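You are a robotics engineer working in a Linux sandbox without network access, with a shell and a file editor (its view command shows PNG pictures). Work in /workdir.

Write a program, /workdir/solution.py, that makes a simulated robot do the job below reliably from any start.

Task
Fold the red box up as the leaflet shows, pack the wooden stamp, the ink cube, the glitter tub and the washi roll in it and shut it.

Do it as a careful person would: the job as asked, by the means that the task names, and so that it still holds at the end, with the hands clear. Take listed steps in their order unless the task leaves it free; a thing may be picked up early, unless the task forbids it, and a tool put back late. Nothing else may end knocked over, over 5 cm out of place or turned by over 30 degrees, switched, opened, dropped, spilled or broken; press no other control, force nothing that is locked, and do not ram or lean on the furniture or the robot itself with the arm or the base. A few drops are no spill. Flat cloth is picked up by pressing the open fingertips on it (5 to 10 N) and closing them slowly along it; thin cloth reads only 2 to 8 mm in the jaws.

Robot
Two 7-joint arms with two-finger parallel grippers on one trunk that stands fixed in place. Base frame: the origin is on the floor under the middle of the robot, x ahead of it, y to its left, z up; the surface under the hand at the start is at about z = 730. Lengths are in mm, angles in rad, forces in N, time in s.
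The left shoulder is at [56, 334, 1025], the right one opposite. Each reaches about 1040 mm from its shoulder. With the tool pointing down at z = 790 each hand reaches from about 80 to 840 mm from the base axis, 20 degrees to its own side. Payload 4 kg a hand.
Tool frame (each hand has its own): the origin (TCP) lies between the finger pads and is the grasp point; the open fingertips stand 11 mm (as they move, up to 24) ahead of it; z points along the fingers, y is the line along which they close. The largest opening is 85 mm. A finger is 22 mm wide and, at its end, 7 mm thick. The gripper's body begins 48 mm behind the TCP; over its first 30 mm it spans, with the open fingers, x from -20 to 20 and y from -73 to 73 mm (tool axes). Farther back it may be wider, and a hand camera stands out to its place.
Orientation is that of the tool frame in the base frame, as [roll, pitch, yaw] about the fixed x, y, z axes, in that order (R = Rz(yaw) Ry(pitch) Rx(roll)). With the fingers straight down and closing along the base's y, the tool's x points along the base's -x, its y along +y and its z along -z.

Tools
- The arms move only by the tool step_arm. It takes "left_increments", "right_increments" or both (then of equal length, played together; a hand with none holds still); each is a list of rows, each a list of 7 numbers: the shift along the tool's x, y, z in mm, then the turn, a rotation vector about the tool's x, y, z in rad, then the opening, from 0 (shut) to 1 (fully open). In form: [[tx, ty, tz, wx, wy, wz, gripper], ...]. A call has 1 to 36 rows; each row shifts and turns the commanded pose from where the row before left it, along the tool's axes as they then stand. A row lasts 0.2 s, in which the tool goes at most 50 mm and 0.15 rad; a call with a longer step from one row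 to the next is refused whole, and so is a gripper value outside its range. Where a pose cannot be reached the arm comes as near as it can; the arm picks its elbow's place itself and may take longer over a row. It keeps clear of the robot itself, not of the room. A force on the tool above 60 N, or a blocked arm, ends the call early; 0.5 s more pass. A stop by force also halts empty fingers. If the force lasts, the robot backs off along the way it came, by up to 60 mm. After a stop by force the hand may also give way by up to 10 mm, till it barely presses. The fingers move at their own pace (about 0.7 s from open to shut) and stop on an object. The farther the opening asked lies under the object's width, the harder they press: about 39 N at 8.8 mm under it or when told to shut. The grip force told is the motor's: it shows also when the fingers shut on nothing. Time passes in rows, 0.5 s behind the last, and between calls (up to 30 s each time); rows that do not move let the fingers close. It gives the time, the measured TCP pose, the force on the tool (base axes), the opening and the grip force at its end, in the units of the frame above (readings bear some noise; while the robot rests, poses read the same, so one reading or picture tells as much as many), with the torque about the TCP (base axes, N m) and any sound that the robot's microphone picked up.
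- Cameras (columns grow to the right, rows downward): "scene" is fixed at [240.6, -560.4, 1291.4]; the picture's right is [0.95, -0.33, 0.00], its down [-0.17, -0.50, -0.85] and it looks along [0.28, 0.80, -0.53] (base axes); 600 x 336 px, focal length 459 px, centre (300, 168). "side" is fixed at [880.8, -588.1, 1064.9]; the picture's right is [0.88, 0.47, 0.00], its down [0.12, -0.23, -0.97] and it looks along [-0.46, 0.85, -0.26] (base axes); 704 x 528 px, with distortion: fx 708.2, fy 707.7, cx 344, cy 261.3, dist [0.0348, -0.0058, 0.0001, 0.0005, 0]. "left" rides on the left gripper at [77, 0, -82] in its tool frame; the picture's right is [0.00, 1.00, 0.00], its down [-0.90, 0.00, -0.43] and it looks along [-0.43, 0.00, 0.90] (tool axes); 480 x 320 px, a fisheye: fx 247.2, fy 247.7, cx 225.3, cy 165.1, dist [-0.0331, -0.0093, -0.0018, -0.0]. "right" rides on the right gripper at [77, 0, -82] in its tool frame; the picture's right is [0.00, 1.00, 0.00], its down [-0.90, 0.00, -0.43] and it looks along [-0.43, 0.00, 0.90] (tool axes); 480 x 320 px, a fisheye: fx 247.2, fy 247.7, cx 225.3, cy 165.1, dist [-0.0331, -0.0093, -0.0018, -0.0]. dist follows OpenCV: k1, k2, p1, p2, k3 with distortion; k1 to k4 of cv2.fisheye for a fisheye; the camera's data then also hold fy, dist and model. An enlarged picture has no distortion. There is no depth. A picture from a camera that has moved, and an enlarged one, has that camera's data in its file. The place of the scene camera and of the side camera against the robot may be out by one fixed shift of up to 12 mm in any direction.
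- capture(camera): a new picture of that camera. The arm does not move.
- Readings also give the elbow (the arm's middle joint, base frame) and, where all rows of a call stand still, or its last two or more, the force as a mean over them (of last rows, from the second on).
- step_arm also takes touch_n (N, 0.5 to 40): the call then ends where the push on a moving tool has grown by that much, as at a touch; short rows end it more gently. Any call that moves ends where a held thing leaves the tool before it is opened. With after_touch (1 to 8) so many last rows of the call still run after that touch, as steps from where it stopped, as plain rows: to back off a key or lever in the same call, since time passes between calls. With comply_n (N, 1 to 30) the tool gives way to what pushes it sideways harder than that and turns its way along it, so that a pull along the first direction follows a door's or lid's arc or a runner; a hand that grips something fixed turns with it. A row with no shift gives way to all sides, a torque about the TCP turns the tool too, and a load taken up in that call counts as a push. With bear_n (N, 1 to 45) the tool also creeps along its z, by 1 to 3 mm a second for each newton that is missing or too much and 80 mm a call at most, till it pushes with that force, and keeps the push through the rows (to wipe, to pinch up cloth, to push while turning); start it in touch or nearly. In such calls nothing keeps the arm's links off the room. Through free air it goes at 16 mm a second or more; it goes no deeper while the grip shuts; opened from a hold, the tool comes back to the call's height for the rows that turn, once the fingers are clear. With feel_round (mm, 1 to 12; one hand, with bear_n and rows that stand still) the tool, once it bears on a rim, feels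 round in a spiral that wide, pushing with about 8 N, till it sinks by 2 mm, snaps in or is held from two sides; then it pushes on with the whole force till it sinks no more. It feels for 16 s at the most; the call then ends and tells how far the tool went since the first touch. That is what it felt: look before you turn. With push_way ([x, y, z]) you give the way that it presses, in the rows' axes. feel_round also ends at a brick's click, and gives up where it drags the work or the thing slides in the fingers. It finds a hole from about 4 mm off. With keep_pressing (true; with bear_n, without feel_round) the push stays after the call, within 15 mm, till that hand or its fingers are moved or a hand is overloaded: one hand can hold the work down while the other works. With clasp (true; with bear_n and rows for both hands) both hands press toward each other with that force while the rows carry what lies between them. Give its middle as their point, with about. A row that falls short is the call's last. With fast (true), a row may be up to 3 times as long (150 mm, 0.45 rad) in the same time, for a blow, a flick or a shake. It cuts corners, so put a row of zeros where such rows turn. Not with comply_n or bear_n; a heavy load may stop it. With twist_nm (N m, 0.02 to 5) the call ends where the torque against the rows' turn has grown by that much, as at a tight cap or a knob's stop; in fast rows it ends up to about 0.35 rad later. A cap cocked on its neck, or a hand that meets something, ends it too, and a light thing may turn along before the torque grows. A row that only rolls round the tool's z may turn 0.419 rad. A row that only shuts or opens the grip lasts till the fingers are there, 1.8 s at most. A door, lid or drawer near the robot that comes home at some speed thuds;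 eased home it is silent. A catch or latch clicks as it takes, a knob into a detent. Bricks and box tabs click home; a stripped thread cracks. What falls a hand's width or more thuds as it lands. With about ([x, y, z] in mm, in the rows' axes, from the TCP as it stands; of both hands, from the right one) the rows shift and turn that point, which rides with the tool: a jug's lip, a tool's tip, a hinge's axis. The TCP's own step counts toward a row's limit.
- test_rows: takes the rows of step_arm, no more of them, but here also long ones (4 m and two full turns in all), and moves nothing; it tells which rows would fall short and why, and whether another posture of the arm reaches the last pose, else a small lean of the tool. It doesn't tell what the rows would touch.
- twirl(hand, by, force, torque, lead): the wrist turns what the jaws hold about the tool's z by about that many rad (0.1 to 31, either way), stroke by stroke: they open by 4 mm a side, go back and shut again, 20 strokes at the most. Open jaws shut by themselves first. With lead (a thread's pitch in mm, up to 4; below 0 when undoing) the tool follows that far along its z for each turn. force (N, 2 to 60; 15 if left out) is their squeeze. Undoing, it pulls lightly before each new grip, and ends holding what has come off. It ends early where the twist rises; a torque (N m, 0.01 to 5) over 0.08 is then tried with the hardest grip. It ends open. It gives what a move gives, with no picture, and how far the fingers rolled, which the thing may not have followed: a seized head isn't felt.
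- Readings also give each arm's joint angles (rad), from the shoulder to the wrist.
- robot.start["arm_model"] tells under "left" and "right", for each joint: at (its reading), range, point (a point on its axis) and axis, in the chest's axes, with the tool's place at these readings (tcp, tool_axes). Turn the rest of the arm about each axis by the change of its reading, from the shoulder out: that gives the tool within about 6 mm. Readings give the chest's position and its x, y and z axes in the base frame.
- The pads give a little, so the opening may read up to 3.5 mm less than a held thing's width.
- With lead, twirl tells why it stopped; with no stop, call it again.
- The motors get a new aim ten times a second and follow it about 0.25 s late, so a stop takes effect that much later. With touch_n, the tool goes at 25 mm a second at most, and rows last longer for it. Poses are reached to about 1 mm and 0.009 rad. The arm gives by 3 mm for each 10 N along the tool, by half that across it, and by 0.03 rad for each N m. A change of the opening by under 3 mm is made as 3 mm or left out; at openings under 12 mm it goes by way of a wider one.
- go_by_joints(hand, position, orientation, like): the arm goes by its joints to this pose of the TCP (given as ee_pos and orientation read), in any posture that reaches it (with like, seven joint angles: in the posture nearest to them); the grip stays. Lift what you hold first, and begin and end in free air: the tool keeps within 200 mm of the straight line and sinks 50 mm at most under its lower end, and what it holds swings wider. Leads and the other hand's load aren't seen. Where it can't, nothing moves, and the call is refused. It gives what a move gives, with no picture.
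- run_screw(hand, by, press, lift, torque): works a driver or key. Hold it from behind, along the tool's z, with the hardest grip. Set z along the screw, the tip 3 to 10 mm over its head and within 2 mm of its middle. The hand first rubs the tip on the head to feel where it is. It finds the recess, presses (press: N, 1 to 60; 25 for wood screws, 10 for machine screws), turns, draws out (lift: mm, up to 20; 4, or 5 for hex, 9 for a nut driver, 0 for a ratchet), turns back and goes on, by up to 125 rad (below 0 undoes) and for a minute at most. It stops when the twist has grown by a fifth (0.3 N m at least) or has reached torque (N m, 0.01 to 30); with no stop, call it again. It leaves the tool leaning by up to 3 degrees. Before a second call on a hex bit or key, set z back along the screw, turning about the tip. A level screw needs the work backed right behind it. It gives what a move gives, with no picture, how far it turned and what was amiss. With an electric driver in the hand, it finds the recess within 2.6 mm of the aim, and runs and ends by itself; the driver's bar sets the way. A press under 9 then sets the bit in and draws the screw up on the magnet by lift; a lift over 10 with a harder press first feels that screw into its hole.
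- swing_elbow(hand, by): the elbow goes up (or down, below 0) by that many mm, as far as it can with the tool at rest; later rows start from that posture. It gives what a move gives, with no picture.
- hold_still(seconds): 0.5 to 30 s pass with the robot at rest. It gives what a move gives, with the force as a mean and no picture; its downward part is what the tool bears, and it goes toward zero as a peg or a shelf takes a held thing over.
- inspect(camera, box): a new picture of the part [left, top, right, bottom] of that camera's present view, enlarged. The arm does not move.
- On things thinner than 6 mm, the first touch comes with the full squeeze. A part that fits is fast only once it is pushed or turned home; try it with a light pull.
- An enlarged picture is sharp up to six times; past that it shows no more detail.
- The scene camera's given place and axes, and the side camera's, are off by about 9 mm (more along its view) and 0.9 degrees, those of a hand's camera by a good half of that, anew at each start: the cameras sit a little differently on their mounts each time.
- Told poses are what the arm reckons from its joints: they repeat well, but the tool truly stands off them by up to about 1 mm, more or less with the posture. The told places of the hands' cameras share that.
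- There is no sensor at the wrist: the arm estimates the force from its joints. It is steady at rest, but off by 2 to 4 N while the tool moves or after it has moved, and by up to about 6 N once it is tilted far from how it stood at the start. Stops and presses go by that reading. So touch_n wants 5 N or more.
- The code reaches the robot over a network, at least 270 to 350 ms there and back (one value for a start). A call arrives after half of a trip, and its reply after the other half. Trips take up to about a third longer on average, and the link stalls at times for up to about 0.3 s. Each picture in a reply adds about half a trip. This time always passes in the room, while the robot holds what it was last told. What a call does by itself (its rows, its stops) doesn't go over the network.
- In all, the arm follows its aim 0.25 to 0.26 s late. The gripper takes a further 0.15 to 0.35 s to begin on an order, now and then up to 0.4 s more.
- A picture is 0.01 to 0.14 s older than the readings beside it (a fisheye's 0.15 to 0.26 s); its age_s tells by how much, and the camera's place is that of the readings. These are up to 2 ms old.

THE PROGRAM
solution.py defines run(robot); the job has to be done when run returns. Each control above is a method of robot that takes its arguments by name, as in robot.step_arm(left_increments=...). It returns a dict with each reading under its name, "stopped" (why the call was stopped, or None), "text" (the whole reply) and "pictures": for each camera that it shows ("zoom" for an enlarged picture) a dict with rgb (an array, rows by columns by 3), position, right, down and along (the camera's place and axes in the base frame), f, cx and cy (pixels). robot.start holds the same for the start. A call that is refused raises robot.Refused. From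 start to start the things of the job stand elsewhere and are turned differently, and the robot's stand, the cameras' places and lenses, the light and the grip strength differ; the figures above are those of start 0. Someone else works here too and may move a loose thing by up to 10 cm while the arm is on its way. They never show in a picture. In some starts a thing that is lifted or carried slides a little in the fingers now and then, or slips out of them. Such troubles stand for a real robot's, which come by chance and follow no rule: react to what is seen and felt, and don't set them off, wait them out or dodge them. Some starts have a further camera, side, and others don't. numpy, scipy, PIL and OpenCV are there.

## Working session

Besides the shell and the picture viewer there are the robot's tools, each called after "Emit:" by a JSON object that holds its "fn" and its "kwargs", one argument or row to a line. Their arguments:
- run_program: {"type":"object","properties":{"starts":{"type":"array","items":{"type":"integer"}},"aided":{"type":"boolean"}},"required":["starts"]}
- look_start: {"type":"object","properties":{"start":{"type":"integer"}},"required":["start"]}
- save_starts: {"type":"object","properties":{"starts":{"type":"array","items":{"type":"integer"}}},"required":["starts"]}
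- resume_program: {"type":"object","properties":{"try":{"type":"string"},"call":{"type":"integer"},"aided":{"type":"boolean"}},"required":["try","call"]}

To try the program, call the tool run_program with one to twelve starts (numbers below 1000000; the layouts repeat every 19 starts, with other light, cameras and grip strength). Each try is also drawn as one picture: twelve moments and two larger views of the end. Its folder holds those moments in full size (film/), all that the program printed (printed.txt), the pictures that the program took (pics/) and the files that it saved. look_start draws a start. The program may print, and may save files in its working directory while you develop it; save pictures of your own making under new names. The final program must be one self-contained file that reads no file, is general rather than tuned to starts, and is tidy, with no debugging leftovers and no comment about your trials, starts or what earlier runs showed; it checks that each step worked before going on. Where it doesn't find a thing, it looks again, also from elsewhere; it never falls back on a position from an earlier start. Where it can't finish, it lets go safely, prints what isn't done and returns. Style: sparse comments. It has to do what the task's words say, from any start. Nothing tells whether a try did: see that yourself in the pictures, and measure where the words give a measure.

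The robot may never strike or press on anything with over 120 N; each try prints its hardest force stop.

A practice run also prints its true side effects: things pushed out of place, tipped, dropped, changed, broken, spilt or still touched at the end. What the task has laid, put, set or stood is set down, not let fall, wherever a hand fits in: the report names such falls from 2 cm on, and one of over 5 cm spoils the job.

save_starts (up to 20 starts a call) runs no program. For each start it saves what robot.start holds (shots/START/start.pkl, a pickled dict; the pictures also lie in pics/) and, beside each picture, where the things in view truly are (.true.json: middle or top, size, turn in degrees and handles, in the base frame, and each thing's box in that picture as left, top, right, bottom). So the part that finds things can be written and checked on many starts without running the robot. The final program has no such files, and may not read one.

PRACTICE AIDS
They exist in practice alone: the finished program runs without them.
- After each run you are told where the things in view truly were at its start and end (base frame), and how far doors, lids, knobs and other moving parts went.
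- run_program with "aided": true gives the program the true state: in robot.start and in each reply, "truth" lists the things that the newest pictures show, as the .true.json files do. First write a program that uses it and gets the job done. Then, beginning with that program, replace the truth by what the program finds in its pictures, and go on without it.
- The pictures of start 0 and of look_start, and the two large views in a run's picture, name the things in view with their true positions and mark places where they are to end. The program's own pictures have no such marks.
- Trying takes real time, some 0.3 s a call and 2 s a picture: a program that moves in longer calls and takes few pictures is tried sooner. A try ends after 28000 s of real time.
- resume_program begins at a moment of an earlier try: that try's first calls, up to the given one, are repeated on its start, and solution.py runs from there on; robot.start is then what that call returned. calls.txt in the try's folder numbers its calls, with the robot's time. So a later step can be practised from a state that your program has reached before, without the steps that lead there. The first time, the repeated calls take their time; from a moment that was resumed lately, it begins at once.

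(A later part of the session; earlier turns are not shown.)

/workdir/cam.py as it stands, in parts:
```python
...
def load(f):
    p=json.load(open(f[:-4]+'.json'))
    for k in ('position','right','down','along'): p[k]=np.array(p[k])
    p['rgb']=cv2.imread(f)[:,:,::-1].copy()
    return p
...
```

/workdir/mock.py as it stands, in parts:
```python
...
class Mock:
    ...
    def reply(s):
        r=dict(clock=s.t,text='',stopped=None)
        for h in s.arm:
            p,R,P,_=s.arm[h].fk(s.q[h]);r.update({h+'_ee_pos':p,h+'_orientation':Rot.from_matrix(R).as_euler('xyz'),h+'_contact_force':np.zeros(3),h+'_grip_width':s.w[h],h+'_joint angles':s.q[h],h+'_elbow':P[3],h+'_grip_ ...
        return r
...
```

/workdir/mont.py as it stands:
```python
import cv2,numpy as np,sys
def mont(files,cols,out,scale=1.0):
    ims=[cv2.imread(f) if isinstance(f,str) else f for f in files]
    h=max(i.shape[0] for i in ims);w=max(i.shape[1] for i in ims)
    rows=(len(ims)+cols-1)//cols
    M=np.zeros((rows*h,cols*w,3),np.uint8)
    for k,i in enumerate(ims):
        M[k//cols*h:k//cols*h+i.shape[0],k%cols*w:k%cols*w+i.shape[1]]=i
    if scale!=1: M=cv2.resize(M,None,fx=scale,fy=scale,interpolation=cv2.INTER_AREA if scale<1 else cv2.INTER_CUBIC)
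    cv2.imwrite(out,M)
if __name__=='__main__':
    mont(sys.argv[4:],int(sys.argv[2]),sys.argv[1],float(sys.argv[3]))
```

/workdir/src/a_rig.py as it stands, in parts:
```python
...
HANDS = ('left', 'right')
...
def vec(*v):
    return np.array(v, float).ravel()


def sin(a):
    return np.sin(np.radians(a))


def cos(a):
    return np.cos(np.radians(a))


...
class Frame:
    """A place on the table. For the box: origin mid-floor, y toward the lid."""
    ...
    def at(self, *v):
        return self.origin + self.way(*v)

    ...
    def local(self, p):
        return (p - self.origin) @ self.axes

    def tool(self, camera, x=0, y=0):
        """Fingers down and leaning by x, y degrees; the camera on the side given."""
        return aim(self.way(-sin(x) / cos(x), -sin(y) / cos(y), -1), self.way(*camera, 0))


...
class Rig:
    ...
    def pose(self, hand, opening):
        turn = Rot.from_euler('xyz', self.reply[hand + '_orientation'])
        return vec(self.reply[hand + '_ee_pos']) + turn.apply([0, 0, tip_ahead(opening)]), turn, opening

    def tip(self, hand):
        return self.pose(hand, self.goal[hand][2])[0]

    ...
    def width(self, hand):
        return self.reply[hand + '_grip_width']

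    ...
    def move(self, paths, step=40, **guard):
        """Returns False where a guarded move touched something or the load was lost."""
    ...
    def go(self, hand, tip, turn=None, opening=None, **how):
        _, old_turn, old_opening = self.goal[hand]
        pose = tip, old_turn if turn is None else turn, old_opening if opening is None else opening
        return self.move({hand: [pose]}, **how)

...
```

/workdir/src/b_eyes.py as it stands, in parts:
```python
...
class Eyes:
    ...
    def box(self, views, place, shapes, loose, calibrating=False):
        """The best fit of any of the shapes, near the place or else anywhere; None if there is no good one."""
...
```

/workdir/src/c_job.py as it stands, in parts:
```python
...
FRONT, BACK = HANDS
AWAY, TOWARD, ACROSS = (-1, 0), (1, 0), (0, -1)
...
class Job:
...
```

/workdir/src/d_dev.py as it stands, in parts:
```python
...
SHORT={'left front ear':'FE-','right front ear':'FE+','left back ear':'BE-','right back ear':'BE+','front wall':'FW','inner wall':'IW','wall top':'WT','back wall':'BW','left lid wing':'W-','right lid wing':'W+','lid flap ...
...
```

```bash
cd /workdir && sed -n 370,730p src/c_job.py; cat src/d_dev.py; cat mk.sh; cat exp/l1.py
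```

```text
            if calibrated and np.linalg.norm(self.box.origin - laid.origin) < 20 and not self.in_the_way([self.box]):
                return
        raise Trouble('the blank does not lie still')

    # ------------------------------------------------------------ folding

    def edgewise(self, turn, out):
        return abs(turn.apply([1, 0, 0]) @ self.box.way(*out, 0)) > 0.7

    def pry(self, hand, edge, out, turn, length, angle):
        """Lifts a flat panel by its cut edge; returns the hinge as felt.

        One corner of the fingers raises the edge by friction, then the other corner rolls in under it.
        """
        rig = self.rig
        half, wide = (11, 7.5) if self.edgewise(turn, out) else (7.5, 11)
        for squeeze in (8, 10, 7, 12):
            rim, way = self.box.at(*edge, 0), self.box.way(*out, 0)
            along = self.box.way(0, SIDE[hand], 0) if out[0] else self.box.way(-1, 0, 0)

            def pose(point, a=0):
                under = np.interp(a, [3, 11], [0, 2.4])
                roll = np.arcsin(under / wide) * np.interp(a, [40, 65], [1, 0])
                yaw = np.radians(np.interp(a, [11, 15, 40, 65], [7, -4, -4, 0]))
                lean = np.radians(np.interp(a, [15, 27, 40, 65], [0, 10, 10, 0]))
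                tilt = (Rot.from_rotvec(np.cross(way, along) * yaw) * Rot.from_rotvec(np.cross(UP, way) * lean)
                        * Rot.from_rotvec(np.cross(along, UP) * roll))
                return point + tilt.apply(way * half - UP * under), tilt * turn, 0
            start = rim + way * 10
            rig.move({hand: [pose(start + UP * 60), pose(start + UP * 5)]})
            depth = squeeze + 1
            rig.move({hand: [pose(start - UP), pose(rim - UP - way * depth)]}, step=5)
            for _ in range(3):
                missing = squeeze - rig.give(hand) @ way
                if missing < 0.7:
                    break
                depth += max(2, missing * 1.4)
                rig.move({hand: [pose(rim - UP - way * depth)]}, step=4)
            hinge = rim + way * (rig.give(hand) @ way - depth - 1 - length)
            radius = length - squeeze

            def arc(angles):
                rig.move({hand: [pose(hinge + way * radius * cos(a)
                                      + UP * (radius * sin(a) + np.interp(a, [0, 15, 90], [-1, 1, 2])), a)
                                 for a in angles]})
            arc([2, 4, 6, 8, 10, 11.5, 13, 15, 18, 21, 24])
            self.note('pry', (hinge - rim) @ way + length, rig.give(hand) @ way)  #DEV
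            self.peek()  #DEV
            if rig.give(hand) @ way > 2.5:
                arc(np.linspace(30, angle, int(angle / 6) - 4))
                return hinge
            rig.by(hand, way * 20 + UP * 5)
            rig.by(hand, UP * 60)
            self.locate()
        raise Trouble('a panel could not be lifted')

    def crease(self, hand, key, edge, out, turn, length, angle, rests):
        """Folds a panel well past the angle at which it is to rest, since the card springs back."""
        rig = self.rig
        half, wide = (11, 11) if self.edgewise(turn, out) else (7.5, 13)
        scale = length / 48
        for last in (angle, angle + 5, angle + 10):
            way = self.box.way(*out, 0)
            if self.folds[key] < 15:
                centre = self.pry(hand, edge, out, turn, length, 85) + way * half
                path = [scale * r * (way * cos(a) + UP * sin(a)) for a, r in ((70, 42), (55, 43), (40, 46), (30, 58))]
            else:
                centre = self.box.at(*edge, 0) + way * (half - length)
                path = [way * (length + 14) + UP * 70]

            def pushing(a):
                if a < 90:
                    return way * (wide - half + length * cos(a)) + UP * max(3, length * sin(a) - 10)
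                return way * (length - 10) * cos(a) + UP * (1.3 + (length - 10) * sin(a))
            path += [way * (length + 14) + UP * 8 * scale, *map(pushing, np.linspace(25, last, 14))]
            rig.move({hand: [(centre + shift, turn, 0) for shift in path]})
            self.peek()  #DEV
            rig.wait(10)
            path = [*map(pushing, np.linspace(last, 55, 9)), way * 35 + UP * 90]
            rig.move({hand: [(centre + shift, turn, 0) for shift in path]})
            if self.stays(key, rests):
                return
        raise Trouble(f'a {key[0]} does not stay up')

    def fold_sides(self):
        rig = self.rig
        for s, (worker, holder) in ((1, (BACK, FRONT)), (-1, (FRONT, BACK))):
            box = self.box
            turn, leaning = box.tool(CAMERA[worker]), box.tool(CAMERA[holder], -s * 12)
            rig.move({worker: [(box.at(s * 148, 0, 90), turn, 0)], holder: [(box.at(-s * 38, 0, 90), leaning, 0)]})
            self.locate()
            rig.press(holder, self.box.at(-s * 37, 0, 0), leaning, 19)
            self.crease(worker, ('side', s), (s * 129.5, 0), (s, 0), turn, 48, 146, 83)
            rig.ease(holder, 60)

    def fold_ear(self, hand, turn, s, end, angle):
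        rig = self.rig

        def pushing(a, z=14):
            gap = 1.3 + 12 * abs(cos(a)) + 12 * abs(sin(a))
            x, y = 86 - 38 * sin(a) + gap * cos(a), 68 + 38 * cos(a) + gap * sin(a)
            return self.box.at(s * x, end * y, z), turn, 0
        for last in (angle, angle + 4, angle + 8):
            rig.move({hand: [pushing(-15, 90)] + [pushing(a) for a in np.r_[-15:70:7, 70:last:7j]]})
            self.peek()  #DEV
            rig.wait(10)
            rig.move({hand: [pushing(a) for a in np.linspace(last, 45, 8)] + [pushing(45, 90)]})
            if self.stays(('back ear' if end > 0 else 'front ear', s), 87):
                return
        raise Trouble('an ear does not stay in')

    def fold_ears(self):
        rig = self.rig
        rig.move({FRONT: [(self.box.at(-60, -100, 120), rig.goal[FRONT][1], 0)],
                  BACK: [(self.box.at(100, 110, 120), rig.goal[BACK][1], 0)]})
        for end, (worker, holder), angle in ((1, (BACK, FRONT), 153), (-1, (FRONT, BACK), 150)):
            self.locate()
            turn, leaning = self.box.tool(CAMERA[worker], 0, end * 8), self.box.tool(CAMERA[holder], 0, -end * 20)
            rig.move({worker: [(self.box.at(100, end * 110, 90), turn, 0)],
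                      holder: [(self.box.at(0, -end * 28, 90), leaning, 0)]})
            rig.press(holder, self.box.at(0, -end * 28, 0), leaning, 14)
            self.locate()
            for s in (1, -1):
                self.fold_ear(worker, turn, s, end, angle)
            rig.ease(holder, 60)

    def fold_inner_wall(self):
        """Gives the inner wall a first bend, so that it can be rolled over later."""
        rig, way = self.rig, self.box.way(0, -1, 0)
        turn = self.box.tool(AWAY)
        centre = self.pry(FRONT, (0, -172), (0, -1), turn, 49, 135)
        rig.wait(1)
        rig.move({FRONT: [(centre + way * (7.5 + r * cos(a)) + UP * r * sin(a), turn, 0)
                          for a, r in ((120, 42), (100, 44), (80, 48), (60, 58), (50, 85))]})
        rig.go(FRONT, self.box.at(-45, -170, 150), opening=32)
        self.locate(*({WALL_TOP: 6, INNER_WALL: a} for a in (70, 50, 25, 4)))

    def fold_front(self):
        """Stands the front wall up, rolls the inner wall over the ears and clicks its tabs home."""
        rig, box, x = self.rig, self.box, -45
        turn, leaning = box.tool(AWAY), box.tool(TOWARD, 0, 24)
        rig.move({FRONT: [(box.at(0, -186, 90), turn, 0)], BACK: [(box.at(0, 42, 90), leaning, 0)]})
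        self.locate()
        rig.press(BACK, self.box.at(0, 39, 0), leaning, 19)
        for _ in range(3):
            if self.folds[INNER_WALL] < 15:
                self.fold_inner_wall()
        if self.folds[INNER_WALL] < 35:
            raise Trouble('the inner wall does not stay bent')
        box = self.box

        def fork(y, z, lean, opening=32):
            return box.at(x, y + cos(lean) * opening / 2, z + sin(lean) * opening / 2), box.tool(AWAY, 0, -lean), opening

        def arc(a):
            return fork(-71.5 - 44 * cos(a) - 1.3 * sin(a), max(6, 1.3 + 44 * sin(a) - 1.3 * cos(a)),
                        np.interp(a, [0, 50, 90], [45, 40, 15]))
        rig.swing(FRONT, *fork(-175, 130, 45)[:2], POSTURES['fork'])
        rig.move({FRONT: [fork(-178, 50, 45), fork(-178, 7, 45)]})
        rig.move({FRONT: [fork(-125, 6, 45)]}, step=10)
        rig.move({FRONT: [arc(a) for a in np.linspace(5, 90, 12)] + [fork(-72.3, 28, 0), fork(-72.3, 20, 0, 18)]}, step=6)
        rig.go(FRONT, box.at(x, -67, 20), turn, 0, step=4)
        rig.wait(1)
        self.note('pinch', rig.width(FRONT), box.local(rig.tip(FRONT)), rig.clicks)  #DEV
        rig.ease(BACK, 60)
        box = self.box = Frame(*box.at(0, box.local(rig.tip(FRONT))[1] + 68.3, 0)[:2], box.yaw)
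        rig.go(BACK, box.at(40, 20, 80))
        for _ in range(3):
            rig.move({BACK: [(box.at(60, -68, z), leaning, 0) for z in (80, 62)]})
            rig.grip(FRONT, 14)
            rig.go(FRONT, box.at(x, -68, 9), step=5)
            rig.grip(FRONT, 9.5)
            rig.go(BACK, box.at(60, -66, 36), step=4)
            rig.grip(FRONT, 8)
            self.peek()  #DEV
            rig.wait(3)
            self.note('lock', rig.width(FRONT), rig.clicks)  #DEV
            rig.ease(BACK, 30)
            if rig.clicks >= 2:
                break
        rig.by(BACK, box.way(0, 150, 40))
        rig.grip(FRONT, 35)
        rig.by(FRONT, UP * 140)
        rig.grip(FRONT, 0)
        self.locked = {key for key in PANELS if key[0] in TRAY}
        self.folds.update(dict.fromkeys(self.locked, 89.5))
        self.locate(*({FRONT_WALL: a} for a in (89.5, 65, 45)))
        if self.folds[FRONT_WALL] < 80:
            raise Trouble('the tabs of the front wall do not hold')
        self.folds[FRONT_WALL] = 89.5
        rig.go(FRONT, self.box.at(0, -63, 70))
        rig.go(FRONT, self.box.at(0, -63, 35), step=4)
        rig.wait(4)
        rig.ease(FRONT, 85)

    def rock_tray(self):
        """Pins the back wall to the table and rocks the tray up against it."""
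        rig, box = self.rig, self.box
        turn, leaning = box.tool(AWAY, 0, -15), box.tool(AWAY, 0, 40)
        rig.go(BACK, box.at(0, 230, 150))
        rig.swing(BACK, box.at(0, 140, 150), box.tool(AWAY, 0, 20), POSTURES['lid'])
        rig.swing(FRONT, box.at(0, -95, 150), turn, POSTURES['middle'])
        self.locate()
        rig.go(BACK, self.box.at(0, 104, 70), leaning)
        rig.press(BACK, self.box.at(0, 104, 0), leaning, 22)
        self.locate()
        box = self.box

        def pushing(a, squeeze=6, z=12):
            y, u = squeeze - 144.3, z - 1.3
            return box.at(0, 71.5 + y * cos(a) + u * sin(a) - np.interp(a, [60, 90], [7.2, 3]),
                          u * cos(a) - y * sin(a) - 0.6), turn, 0
        rig.move({FRONT: [pushing(0, -12, 70), pushing(0, -12)]})
        rig.move({FRONT: [pushing(0)]}, step=5)
        rig.move({FRONT: [pushing(a) for a in np.r_[2.5:20:2.5, 20:89:17j]]}, step=8)
        self.peek()  #DEV
        rig.wait(2)
        rig.move({FRONT: [pushing(a) for a in np.linspace(89, 42, 10)] + [pushing(42, -8), pushing(42, -30)]}, step=10)
        rig.go(FRONT, box.at(0, -110, 190))
        rig.ease(BACK)
        rig.move({BACK: [(box.at(0, y, z), box.tool(AWAY, 0, lean), 0)
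                         for y, z, lean in ((106, 25, 15), (112, 60, 5), (120, 90, 0))]}, step=12)
        rig.move({BACK: [(box.at(0, y, z), box.tool(AWAY), 0) for y, z in ((120, 200), (300, 200), (330, 130))]})
        rig.go(FRONT, box.at(0, 60, 190))
        self.locate(*({BACK_WALL: a, FLOOR: tipped * a} for a in (39, 20, 0) for tipped in (1, 0)))
        return self.folds[BACK_WALL] > 25

    def fold_back(self):
        if not any(self.rock_tray() for _ in range(2)):
            raise Trouble('the back wall does not stay up')

    def fold_lid(self):
        rig = self.rig
        turn, leaning = self.box.tool(AWAY), self.box.tool(AWAY, 0, -30)
        rig.move({FRONT: [(self.box.at(0, 110, 150), leaning, 0), (self.box.at(0, 150, 80), leaning, 0)]})
        rig.go(FRONT, self.box.at(0, 165, 12), step=12)
        rig.press(FRONT, self.box.at(0, 165, 0), leaning, 22)
        self.folds[FLOOR] = self.folds[BACK_WALL]
        for s in (1, -1):
            across = (self.box.local(rig.tip(BACK))[0], s * 132)
            rig.move({BACK: [(self.box.at(x, 270, 110), turn, 0) for x in across]})
            self.locate()
            self.crease(BACK, ('wing', s), (s * 114.5, 215), (s, 0), turn, 38, 157, 91)
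        rig.go(BACK, self.box.at(-110, 270, 110))
        rig.go(BACK, self.box.at(0, 300, 110), self.box.tool((0, 1)))
        self.locate()
        self.crease(BACK, FLAP, (0, 290), (0, 1), self.box.tool((0, 1)), 37, 127, 71)
        rig.go(BACK, self.box.at(0, 330, 120), turn)
        self.locate()
        box = self.box
        rig.ease(FRONT)
        rig.move({FRONT: [(box.at(0, 66 + 99 * cos(a), 6 + 99 * sin(a)), leaning, 0) for a in np.linspace(10, 85, 10)]
                  + [(box.at(0, y, z), box.tool(AWAY, 0, lean), 0)
                     for y, z, lean in ((10, 90, -10), (0, 60, -5), (0, 6, 0))]}, step=8)
        rig.by(FRONT, UP * 150)
        self.folds[FLOOR] = 0
        self.locate()

    def lid_angle(self):
        self.locate(*({BACK_WALL: a, LID: b, FLAP: c} for a, b, c in
                      ((87, 93, 86), (87, 83, 90), (85, 65, 72), (70, 50, 72), (50, 45, 72), (45, 20, 72))))
        return self.folds[BACK_WALL] + self.folds[LID] - 87

    def tuck_flap(self):
        """One hand braces the tray and tucks the flap in; the other brings the lid over."""
        rig = self.rig
        self.rest(FRONT)
        self.rest(BACK)
        rig.swing(BACK, self.box.at(0, 330, 220), self.box.tool(AWAY), POSTURES['lid'])
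        rig.swing(FRONT, self.box.at(0, -78, 160), self.box.tool(ACROSS, 0, -8), POSTURES['brace'])
        rig.move({FRONT: [(self.box.at(0, -30, 140), self.box.tool(ACROSS, 0, -8), 50)],
                  BACK: [(self.box.at(0, 330, 120), self.box.tool(AWAY), 0)]})
        self.locate()
        box = self.box
        pushing, spanning = box.tool(AWAY, 0, 35), box.tool(AWAY, 0, 30)

        def edge(y, z, lean):
            return box.at(0, y - 11 * cos(lean), z - 11 * sin(lean)), box.tool(ACROSS, 0, -lean), 50

        def on_lid(a, r=72):
            return box.at(0, 71.5 - r * sin(a) + 9 * cos(a), 49.3 + r * cos(a) + 6 * sin(a)), pushing, 0

        def span(a, opening=85):
            y = max(0, 71.5 - 77 * sin(a))
            z = 49.3 + ((71.5 - y) * cos(a) + 1.3) / sin(a)
            return box.at(0, y + opening / 2 * cos(30), z - opening / 2 * sin(30)), spanning, opening
        rig.move({FRONT: [edge(-67, 100, 18), edge(-67, 61, 18)]})
        rig.move({FRONT: [edge(-67, 42, 18)]}, step=5)
        rig.go(BACK, box.at(0, 310, 15), pushing)
        rig.move({BACK: [(box.at(0, *p), pushing, 0) for p in ((200, 20), (135, 15), (110, 25), (80, 35))]}, step=12)
        self.peek()  #DEV
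        rig.move({BACK: [on_lid(10, 30), on_lid(20), on_lid(35), on_lid(48)]}, step=10)
        rig.move({BACK: [span(50, opening) for opening in np.linspace(14, 85, 12)] + [span(a) for a in (54, 58, 61)]})
        self.peek()  #DEV
        rig.move({FRONT: [edge(-67, 56, 18), edge(-85, 64, 14)]}, step=5)
        rig.move({BACK: [span(a) for a in (64, 66, 68)]})
        rig.move({FRONT: [edge(y, z, 12) for y, z in ((-76, 64), (-70, 59.5), (-64, 56.5), (-58, 55))]}, step=3)
        self.peek()  #DEV
        rig.move({BACK: [span(a) for a in (70, 72, 74, 76, 77)]})
        rig.move({FRONT: [edge(-64, 55, 12)], BACK: [span(78), span(81)]}, step=3)
        rig.move({FRONT: [edge(-100, 70, 12)]})
        rig.by(BACK, box.way(0, 12, 5), step=5)
        rig.by(BACK, box.way(0, 10, 60))

    def press_lid(self):
        rig, box = self.rig, self.box
        rig.move({BACK: [(box.at(0, -40, z), box.tool(AWAY, 0, 15), 0) for z in (130, 85)],
                  FRONT: [(box.at(0, -180, 120), box.tool(ACROSS), 50)]})
        rig.go(BACK, box.at(0, -44, 50), step=4)
        rig.wait(5)
        rig.ease(BACK, 100)
        rig.go(BACK, box.at(-40, 150, 170), box.tool(AWAY))
        rig.wait(10)

    def shut_lid(self):
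        for _ in range(3):
            self.tuck_flap()
            for _ in range(3):
                if self.lid_angle() < 72:
                    break
                self.press_lid()
                if self.lid_angle() > 87:
                    return
        raise Trouble('the lid does not stay shut')

    def let_go(self):
        rig = self.rig
        for hand in HANDS:
            if rig.laden and rig.holds(hand):
                rig.go(hand, vec(*rig.tip(hand)[:2], TABLE + 6), step=5, touch_n=9)
        rig.laden = False
        for hand in HANDS:
            rig.grip(hand, min(85, rig.width(hand) + 15))
            rig.rise(hand, 200)


def run(robot):
    job = Job(robot)
    steps = [('finding the box and the things', job.find_all), ('laying the blank flat and straight', job.prepare),
             ('folding the sides', job.fold_sides), ('folding the ears', job.fold_ears),
             ('locking the front wall', job.fold_front), ('folding the back wall', job.fold_back),
             ("folding the lid's wings and flap", job.fold_lid), ('packing the four things', job.pack),
             ('shutting the lid', job.shut_lid)]
    try:
        while steps:
            job.note('==', steps[0][1].__name__)  #DEV
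            steps[0][1]()
            steps.pop(0)
        print('The box is folded, packed and shut.')
    except (Trouble, robot.Refused) as trouble:
        print(f'Stopped: {trouble}. Not done:', '; '.join(name for name, _ in steps))
    try:
        job.let_go()
    except (Trouble, robot.Refused) as trouble:
        print('The hands could not be drawn clear:', trouble)
    job.dump()  #DEV


import pickle,time
np.set_printoptions(precision=1,suppress=True)
LOG=[];JOB=[]
def truebox(T):
    P=[];W=[]
    M={'':(0,0),' lid flap':(0,272.4),' inner wall':(0,-150.2),' lid':(0,186.3),' wall top':(0,-123),' front wall':(0,-95.4),' back wall':(0,95.6)}
    for n,v in M.items():
        t=T.get('red box'+n)
        if t and t['centre'][2]<732.5: P.append(v);W.append(t['centre'][:2])
    if not P: return None
    P=np.array(P)@[1,1j];W=np.array(W)@[1,1j]
    r=np.sum((W-W.mean())*np.conj(P-P.mean())) if np.ptp(P.imag)>170 or 'red box' not in T else np.exp(1j*np.radians(T['red box']['yaw']))
    if not abs(r): return None
    r/=abs(r);o=W.mean()-r*P.mean()
    return Frame(o.real,o.imag,np.degrees(np.angle(r)))
SHORT={'left front ear':'FE-','right front ear':'FE+','left back ear':'BE-','right back ear':'BE+','front wall':'FW','inner wall':'IW','wall top':'WT','back wall':'BW','left lid wing':'W-','right lid wing':'W+','lid flap':'flap','lid':'L','left side':'S-','right side':'S+'}
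AB=lambda k:''.join(w[0] for w in k[0].split()).upper()+{1:'+',-1:'-',0:''}[k[1]] if k[0] not in('flap','floor') else k[0]
_init=Job.__init__
def _i(s,robot):
    JOB[:]=[s];s.step='';s.old={};s.T={};s.oldbox=None;_init(s,robot)
def _note(s,*a):
    if a[0]=='==': s.step=a[1];print('\n==',a[1],'t=%.0f'%s.rig.reply['clock'],end=' ')
    else: print('|',*['%.1f'%v if isinstance(v,float) else str(np.round(v).astype(int).tolist()).replace(' ','') if isinstance(v,np.ndarray) else v for v in a],end=' ')
def _tell(s,T):
    now={SHORT[n[8:]]:round(t['now']) for n,t in T.items() if 'now' in t and n[8:] in SHORT}
    ch={n:v for n,v in now.items() if abs(v-s.old.get(n,0))>2.5};s.old.update(ch)
    if ch: print(*[f'{n}={v}' for n,v in ch.items()],end=' ')
def _peek(s):
    if PEEK and 'truth' in s.rig.robot.start: s.tell({t['name']:t for h in HANDS for t in s.rig.robot.capture(camera=h)['truth']})
def _dump(s):
    print('\nend t=%.0f'%s.rig.reply['clock']);pickle.dump(LOG,open('log.pkl','wb'))
PEEK=False
Job.__init__=_i;Job.note=_note;Job.tell=_tell;Job.peek=_peek;Job.dump=_dump
def _snap(s,h):
    r=s.rig.robot.capture(camera=h);T={t['name']:t for t in r.get('truth',[])};j=JOB[0];rig=s.rig
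    if LOG and LOG[-1]['clock']!=rig.reply['clock']: j.T={}
    j.T.update(T)
    LOG.append(dict(cam=h,pic={k:v for k,v in r['pictures'][h].items() if k!='rgb'},png=cv2.imencode('.png',r['pictures'][h]['rgb'])[1],truth=T,folds=dict(j.folds),box=j.box and (j.box.x,j.box.y,j.box.yaw),mounts=dict(s.mounts),things={n:(t.x,t.y,t.yaw) for n,t in j.things.items()},step=j.step,clock=rig.reply['clock'],poses={k:(rig.reply[k+'_ee_pos'],rig.reply[k+'_orientation'],rig.width(k)) for k in HANDS}))
    j.tell(T);return View(r['pictures'][h],h,rig.reply)
Eyes.snap=_snap
_box=Eyes.box
def _b(s,views,place,shapes,loose,calibrating=False):
    f=_box(s,views,place,shapes,loose,calibrating);j=JOB[0];tb=truebox(j.T)
    if not f: print(f'<{len(LOG)-1} NOFIT>',end=' ');return f
    o=['%s~%.0f'%(AB(k),f.folds[k]) for k,v in loose.items() if v==10];p=vec(f.box.x,f.box.y,f.box.yaw%360)
    if j.oldbox is None or abs(p-j.oldbox).max()>6: j.oldbox=p;o.append('box(%d,%d,%d)'%tuple(p))
    if f.support<.75 or calibrating: o.append('sup%.2f/%d'%(f.support,len(f.found)))
    if tb and (np.linalg.norm(tb.origin-f.box.origin)>3.5 or abs(wrap(tb.yaw-f.box.yaw))>1.5): o.append('ERR(%.0f,%.0f,%.1f)'%(*(f.box.origin-tb.origin)[:2],wrap(f.box.yaw-tb.yaw)))
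    if o: print(f'<{len(LOG)-1}',*o,end='> ')
    return f
Eyes.box=_b
_things=Eyes.things
def _t(s,views,expected,names,doubt):
    R=_things(s,views,expected,names,doubt);T=JOB[0].T
    o=['%s-ERR%.0f'%(n[:2],d) for n,p in R.items() if n in T for d in [np.hypot(p.x-T[n]['centre'][0],p.y-T[n]['centre'][1])] if d>7]
    o+=['%s-moved%.0f'%(n[:2],d) for n,p in R.items() if n in expected for d in [np.linalg.norm(p.origin-expected[n].origin)] if d>12]
    o+=[n[:2]+'-unseen' for n in names if n not in R and (len(names)<4 or not expected)]
    if o: print(f'<{len(LOG)-1}',*o,end='> ')
    return R
Eyes.things=_t
_call=Rig.call
def _c(s,name,**a):
    why=_call(s,name,**a)
    ex=[l for l in s.reply['text'].split('\n') if l and not l.startswith(('stops so far','clock','left_','right_','chest','left joints','right joints'))]
    if ex and not ('left the tool' in ex[0] and not s.laden): print('!'+' / '.join(ex)[:90],end=' ')
    return why
Rig.call=_c
#!/bin/sh
# mk.sh [experiment file] ; mk.sh final
if [ "$1" = final ]; then cat src/a_rig.py src/b_eyes.py src/c_job.py | grep -v '#DEV' > solution.py
else cat src/a_rig.py src/b_eyes.py src/c_job.py src/d_dev.py $1 > solution.py; fi
python -c "import ast;ast.parse(open('solution.py').read())"

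def run(robot):
    j=Job(robot);rig=j.rig
    def st(tag):
        T={t['name']:t for h in HANDS for t in robot.capture(camera=h)['truth']}
        print(tag,[(n[8:],T[n]['now']) for n in ('red box wall top','red box inner wall','red box front wall') if n in T],box.local(rig.tip(FRONT)) if tag else '',rig.reply['left_contact_force'],rig.clicks);return T
    box=None;box=truebox(st(''))
    for x,y,z,lean in ((-45,-66,42,0),(0,-63,36,0),(0,-62,32,0)):
        turn=box.tool(AWAY,0,-lean)
        rig.go(FRONT,box.at(x,y,70),turn,0);rig.go(FRONT,box.at(x,y,z),step=4);st('pressing');rig.wait(4);st('pressing')
        rig.ease(FRONT,50);st('off');rig.wait(10);st('later')
```

```bash
cd /workdir && cat v/t13.py; cat logs.py; ls runs | tail -12; ls runs/050_start27; nproc; free -g | head -2
```

```text
import sys
exec(open('ev.py').read())
n,i,key=sys.argv[1],int(sys.argv[2]),eval(sys.argv[3]);L=load_log(n);es=L[i-1:i+1];e=es[0];V=[view(e) for e in es];ims=[]
loose={k:4 for k,a in e['folds'].items() if a>3};loose[key]=10
for a in eval(sys.argv[4]):
    f=Fit(V,Frame(*e['box']),{**e['folds'],key:a},e['mounts'],loose);k=list(PANELS).index(key)
    print(a,'->%.1f'%f.folds[key],'merit',f.merit,'own',(OWNER[f.found]==k).sum(),(OWNER[f.sought]==k).sum(),len(f.found),len(f.sought),{AB(k):round(float(v)) for k,v in f.folds.items() if v})
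    if len(ims)<4: ims+=[draw(f,k,2) for k in range(2)]
mont(ims,2,'v/m.png',.85)
import pickle,cv2,numpy as np,glob
def load_log(n):
    L=pickle.load(open(glob.glob(f'runs/{n}*/log.pkl')[0],'rb'))
    for e in L: e['rgb']=cv2.imdecode(e['png'],1)
    return L
046_start9
047_start9
048_start9
049_start6
050_start20
050_start23
050_start26
050_start27
050_start29
050_start31
050_start32
050_start35
calls.txt
film
film.png
log.pkl
pics
printed.txt
solution.py
2
               total        used        free      shared  buff/cache   available
Mem:               3           0           3           0           0           3
```

```bash
cd /workdir && cat runs/050_start27/printed.txt; echo; cat runs/050_start26/printed.txt; echo; cat runs/050_start29/printed.txt
```

```text
== find_all t=0 <5 box(452,47,214) sup0.94/1152> 
== prepare t=38 | park wooden stamp left [612,63,730] [660,95,730] | gripped woo l 86.2 0.0 46 46.4 15.7 | down 46.4 [0,0,8] <10 gl-ERR33 gl-moved31> | drag r 272.0 90.0 [460,-45,180] <12 box(502,-51,176)> <14 gl-ERR33> | drag r 272.0 90.0 [460,-45,180] <16 box(477,-45,178)> <18 gl-ERR33> | drag r 272.0 90.0 [460,-45,180] <22 gl-ERR33> | drag r 272.0 90.0 [460,-45,180] <26 gl-ERR33> | drag r 272.0 90.0 [460,-45,180] <36 sup0.97/1632> 
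== fold_sides t=245 | pry -6.5 8.3 S+=83 <42 S+~84> | pry -1.3 8.9 S-=83 <46 S-~83 box(483,-45,178)> 
== fold_ears t=328 BE+=90 S+=80 <52 BE+~91> BE-=89 S-=79 <54 BE-~90> FE+=86 <60 FE+~86> FE-=87 <62 FE-~87> 
== fold_front t=438 | pry -3.2 11.2 IW=72 <66 WT~22 IW~53> | pinch 29.6 [-45,-56,44] 0 !stopped in row 3 (left hand): the force on the tool passed its limit at 61 N (the readings Stopped: stopped in row 3 (left hand): the force on the tool passed its limit at 61 N (the readings are from after the stop); the commanded pose is now the measured one. Not done: locking the front wall; folding the back wall; folding the lid's wings and flap; packing the four things; shutting the lid

end t=498


== find_all t=0 <5 box(435,32,203) sup0.96/1173> 
== prepare t=25 | drag l -147.0 90.0 [460,-45,180] <9 box(453,-44,177)> <17 sup0.98/1694> 
== fold_sides t=136 | pry -6.2 8.0 S+=84 <23 S+~83 box(461,-48,177)> | pry -1.4 9.0 S-=83 <27 S-~84> 
== fold_ears t=221 S+=80 BE+=90 <33 BE+~92> S-=79 BE-=88 <35 BE-~67> BE-=92 <37 BE-~67> <39 BE-~67> Stopped: an ear does not stay in. Not done: folding the ears; locking the front wall; folding the back wall; folding the lid's wings and flap; packing the four things; shutting the lid

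end t=323


== find_all t=0 <5 box(444,190,154) sup0.91/1063> 
== prepare t=37 | drag r 272.0 -90.0 [460,-45,180] <9 box(423,-49,184)> | drag r 272.0 90.0 [460,-45,180] <13 box(447,-45,181)> | drag l -147.0 90.0 [460,-45,180] <17 box(457,-46,179)> <25 sup0.95/1650> 
== fold_sides t=213 <29 sup0.70/284> | pry -7.7 8.0 S+=83 <31 S+~84 box(464,-48,179) sup0.71/205> | pry -1.8 9.3 S-=84 <35 S-~84> 
== fold_ears t=301 S+=79 BE+=91 <41 BE+~90> S-=80 BE-=90 <43 BE-~91> FE+=88 <49 FE+~88> FE-=87 <51 FE-~88> 
== fold_front t=412 | pry -2.5 -1.0 | pry -3.8 -0.5 <57 box(470,-46,180)> | pry -3.2 10.0 IW=73 <59 WT~21 IW~56> | pinch 19.5 [-45,-62,30] 0 !heard: click, click / stopped in row 7 (left hand): the held thing left the tool; the comm | lock 9.6 2 WT=90 FE-=90 IW=89 FW=89 S+=90 S-=90 <61 FW~89> 
== fold_back t=526 <67 BW~43 floor~42 ERR(-4,-1,0.9)> 
== fold_lid t=581 BW=42 | pry -0.0 5.7 W+=91 <71 W+~94 box(480,-47,181)> <73 sup0.73/107> | pry -5.8 8.0 W-=93 <75 W-~97 sup0.65/120> <77 box(473,-51,180) ERR(-3,-2,0.5)> | pry 0.1 10.0 flap=74 <79 flap~73 ERR(-5,-0,1.2)> 
== pack t=726 | gripped woo l 67.7 0.0 46 46.0 18.3 | down 46.0 [1,0,8] <92 in-ERR11 wa-ERR8 in-moved77> <94 in-moved14> <96 sup0.65/188> <97 gl-ERR7 wa-ERR11> | gripped ink l 34.2 0.0 34 34.1 18.2 | down 34.1 [0,0,8] | gripped gli l 45 0.0 40 39.5 18.4 !stopped in row 13 (left hand): the force on the tool changed by as much as was asked; the  | down 39.5 [0,0,8] | gripped was l 45 0.0 42 40.3 13.2 | down 40.3 [0,-1,8] 
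== shut_lid t=920 flap=92 L=83 BW=86 <121 BW~89 flap~72 L~82 box(480,-47,181)> flap=86 L=94 <123 BW~87 L~93 flap~86> The box is folded, packed and shut.

end t=1024
```

```bash
cd /workdir && tail -22 runs/050_start27/calls.txt | cut -c1-200; grep -h -o "pinch [^|]*" runs/0[3-5]*/printed.txt | cut -c1-60; cat ev.py
```

```text
187 455.0 s step_arm
188 456.8 s hold_still
189 458.6 s step_arm
190 459.9 s step_arm
191 460.2 s capture
192 460.7 s capture
193 466.9 s go_by_joints
194 468.9 s step_arm
195 470.9 s step_arm
196 478.3 s step_arm
197 479.3 s step_arm
198 481.1 s hold_still
199 483.6 s step_arm
200 485.0 s step_arm
201 486.2 s step_arm
202 487.8 s step_arm
203 489.9 s step_arm
204 491.6 s step_arm
205 493.0 s step_arm
206 494.6 s step_arm
207 496.0 s step_arm
208 497.6 s step_arm
pinch 20.0 [-46,-63,36] 0 !heard: click, click / stopped in 
pinch 24.4 [-45,-61,33] 0 !heard: click, click / stopped in 
pinch 18.4 [-45,-63,26] 0 !heard: click, click IW=97 WT=83 R
pinch 23.5 [-45,-62,32] 0 !heard: click, click / stopped in 
pinch 19.7 [-46,-63,37] 0 !heard: click, click / stopped in 
pinch 20.9 [-46,-63,32] 0 !heard: click, click / stopped in 
pinch 21.1 [-47,-63,39] 0 !heard: click, click IW=99 WT=82 R
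pinch 20.9 [-45,-64,29] 0 !heard: click, click / stopped in 
pinch 22.0 [-46,-62,32] 0 !heard: click, click / stopped in 
pinch 10.5 [-47,-67,27] 0 !heard: click, click / stopped in 
pinch 29.6 [-45,-56,44] 0 !stopped in row 3 (left hand): the
pinch 19.5 [-45,-62,30] 0 !heard: click, click / stopped in 
pinch 9.2 [-46,-68,24] 0 !heard: click, click / stopped in r
pinch 22.4 [-46,-64,38] 0 !heard: click, click / stopped in 
pinch 21.5 [-46,-61,28] 0 !heard: click, click / stopped in 
import pickle,glob,time
exec(open('src/a_rig.py').read());exec(open('src/b_eyes.py').read())
from logs import load_log
from mont import mont
np.set_printoptions(precision=1,suppress=True,linewidth=200)
NAMES=['044_start0','044_start11','046_start9','046_start14','046_start17','046_start6','046_start15','046_start18']
def view(e):
    r={}
    for h,(p,o,w) in e['poses'].items(): r.update({h+'_ee_pos':p,h+'_orientation':o,h+'_grip_width':w})
    return View(dict(e['pic'],rgb=e['rgb']),e['cam'],r)
def truebox(T):
    P=[];W=[]
    M={'':(0,0),' lid flap':(0,272.4),' inner wall':(0,-150.2),' lid':(0,186.3),' wall top':(0,-123),' front wall':(0,-95.4),' back wall':(0,95.6)}
    for n,v in M.items():
        t=T.get('red box'+n)
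        if t and t['centre'][2]<732.5: P.append(v);W.append(t['centre'][:2])
    if not P: return None
    P=np.array(P)@[1,1j];W=np.array(W)@[1,1j]
    r=np.sum((W-W.mean())*np.conj(P-P.mean())) if np.ptp(P.imag)>170 or 'red box' not in T else np.exp(1j*np.radians(T['red box']['yaw']))
    if not abs(r): return None
    r/=abs(r);o=W.mean()-r*P.mean()
    return Frame(o.real,o.imag,np.degrees(np.angle(r)))
def merge(es): return {k:v for e in es for k,v in e['truth'].items()}
TN={('side',1):'right side',('side',-1):'left side',('front ear',1):'right front ear',('front ear',-1):'left front ear',('back ear',1):'right back ear',('back ear',-1):'left back ear',('wing',1):'right lid wing',('wing',-1):'left lid wing',('flap',0):'lid flap'}
def truefolds(T): return {k:T['red box '+TN.get(k,k[0])]['now'] for k in PANELS if 'red box '+TN.get(k,k[0]) in T}
FLAT=dict.fromkeys(PANELS,0.);ZERO={h:np.zeros(6) for h in HANDS}
def draw(fit,k,s=2):
    v=fit.views[k];im=cv2.resize(np.uint8(v.rgb)[:,:,::-1],None,fx=s,fy=s,interpolation=cv2.INTER_CUBIC)
    index,local,px,ac=v.rim_in_sight(fit.box,fit.folds,fit.mounts[v.hand])
    if len(index):
        sh,ok=v.edges(px,ac,3)
        for p,o,d in zip(px,ok,sh): cv2.circle(im,tuple(np.int32(p*s*16-8)),16,(0,255,0) if o and abs(d)<1 else (0,255,255) if o else (255,0,0),-1,cv2.LINE_AA,4)
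    return im
def calib(L):
    es=[e for e in L if e['step']=='calibrate'];b=truebox(merge(es))
    return Fit([view(e) for e in es],b,FLAT,ZERO,{},True),b
def groups(L):
    G=[]
    for i,e in enumerate(L):
        e['i']=i
        if G and G[-1][-1]['clock']==e['clock'] and G[-1][-1]['cam']!=e['cam']: G[-1].append(e)
        else: G.append([e])
    return G
AB=lambda k:''.join(w[0] for w in k[0].split()).upper()+{1:'+',-1:'-',0:''}[k[1]] if k[0] not in('flap','floor') else k[0]
def tablehue(v,m,old=None):
    f,seen=v.level(hues(v.rgb),m,np.arange(330.,690,8),np.arange(-480.,400,8),0)
    f=f[seen];f=f[(f[:,0]<.5)&(f[:,1]<-.1)]
    return np.r_[np.median(f[:,:2],0),0] if len(f)>300 else old
def startviews(k):
    S=pickle.load(open(f'shots/{k}/start.pkl','rb'));import json;T={}
    for f in glob.glob(f'shots/{k}/pics/*.true.json'):
        d=json.load(open(f))
        for t in d if isinstance(d,list) else d['things']: T[t['name']]=t
    return [View(S['pictures'][h],h,S) for h in HANDS],T
```

View /workdir/runs/050_start27/film.png

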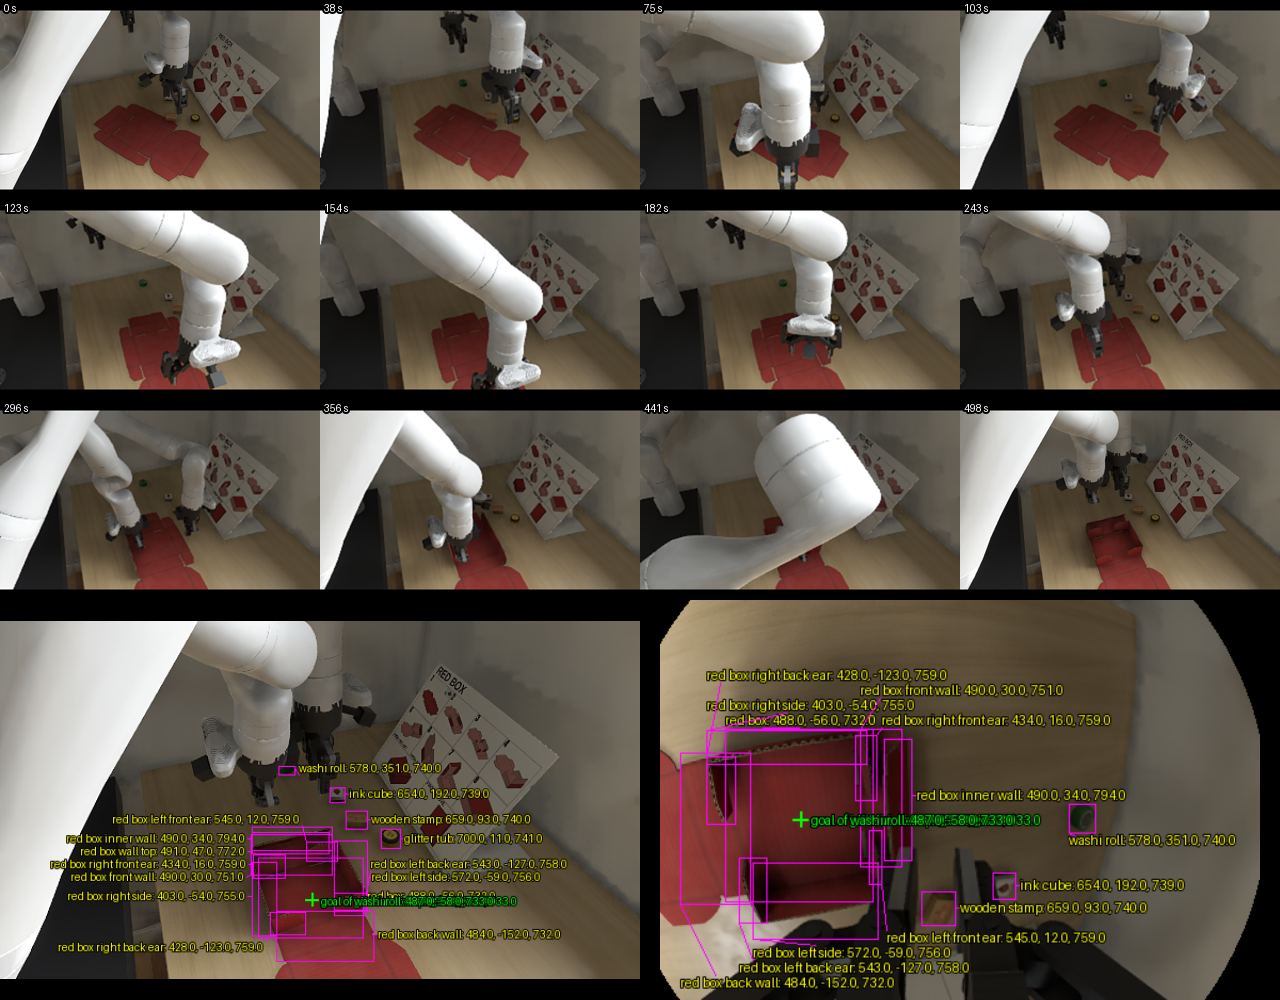

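```bash
cd /workdir && cat > mkstate.py <<'E'
"""mkstate.py run idx : snippet that restores a job's state from the log entry idx"""
import sys,pickle,glob,numpy as np
L=pickle.load(open(glob.glob(f'runs/{sys.argv[1]}*/log.pkl')[0],'rb'));e=L[int(sys.argv[2])]
print('def restore(robot):\n    j=Job(robot)')
print('    j.box=Frame(%.2f,%.2f,%.2f);j.bench=Frame(460,-45,180);j.nearest=300'%tuple(e['box']))
print('    j.folds=%r'%{k:round(float(v),1) for k,v in e['folds'].items()})
print('    j.eyes.mounts={%s}'%','.join('%r:vec(%s)'%(h,np.round(m,3).tolist()) for h,m in e['mounts'].items()))
print('    j.things={%s}'%','.join('%r:Frame(%.1f,%.1f,%.1f)'%(n,*t) for n,t in e['things'].items()))
print('    return j')
print('''def st(j,tag,hand=FRONT):
    T={t['name']:t for h in HANDS for t in j.rig.robot.capture(camera=h)['truth']};r=j.rig
    b=T.get('red box')
    print('\\n',tag,*['%s=%.0f'%(SHORT[n[8:]],t['now']) for n,t in T.items() if 'now' in t and n[8:] in SHORT and t['now']>3],b and (b['centre'],b['yaw']),'tip',j.box.local(r.tip(hand)),'w%.1f'%r.width(hand),'F',np.round(vec(r.reply[hand+'_contact_force'])@j.box.axes),r.clicks,end=' ');return T''')
E
python mkstate.py 050_start27 66 > exp/s27.py
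cat exp/s27.py > exp/m1.py
cat >> exp/m1.py <<'E'
def run(robot):
    j=restore(robot);rig=j.rig;box=j.box;x=-45;turn=box.tool(AWAY)
    rig.goal[FRONT]=rig.pose(FRONT,32)
    def fork(y, z, lean, opening=32):
        return box.at(x, y + cos(lean) * opening / 2, z + sin(lean) * opening / 2), box.tool(AWAY, 0, -lean), opening
    def arc(a):
        return fork(-71.5 - 44 * cos(a) - 1.3 * sin(a), max(6, 1.3 + 44 * sin(a) - 1.3 * cos(a)),
                    np.interp(a, [0, 50, 90], [45, 40, 15]))
    st(j,'start')
    rig.move({FRONT: [fork(-125, 6, 45)]}, step=10);st(j,'in')
    for A in ((5,12,20,28,36,44,51),(59,67),(74,82),(90,)):
        rig.move({FRONT:[arc(a) for a in A]},step=6);st(j,A[-1])
    for z,l in ((40,11),(36,7),(32,3),(28,0)):
        rig.move({FRONT:[fork(-72.3,z,l)]},step=6);st(j,z)
    rig.move({FRONT:[fork(-72.3,20,0,18)]},step=6);st(j,'20')
    rig.go(FRONT, box.at(x, -67, 20), turn, 0, step=4);st(j,'pinch')
    for c in ('scene','left','right'): robot.capture(camera=c)
E
./mk.sh exp/m1.py
```

```text
(no output)
```

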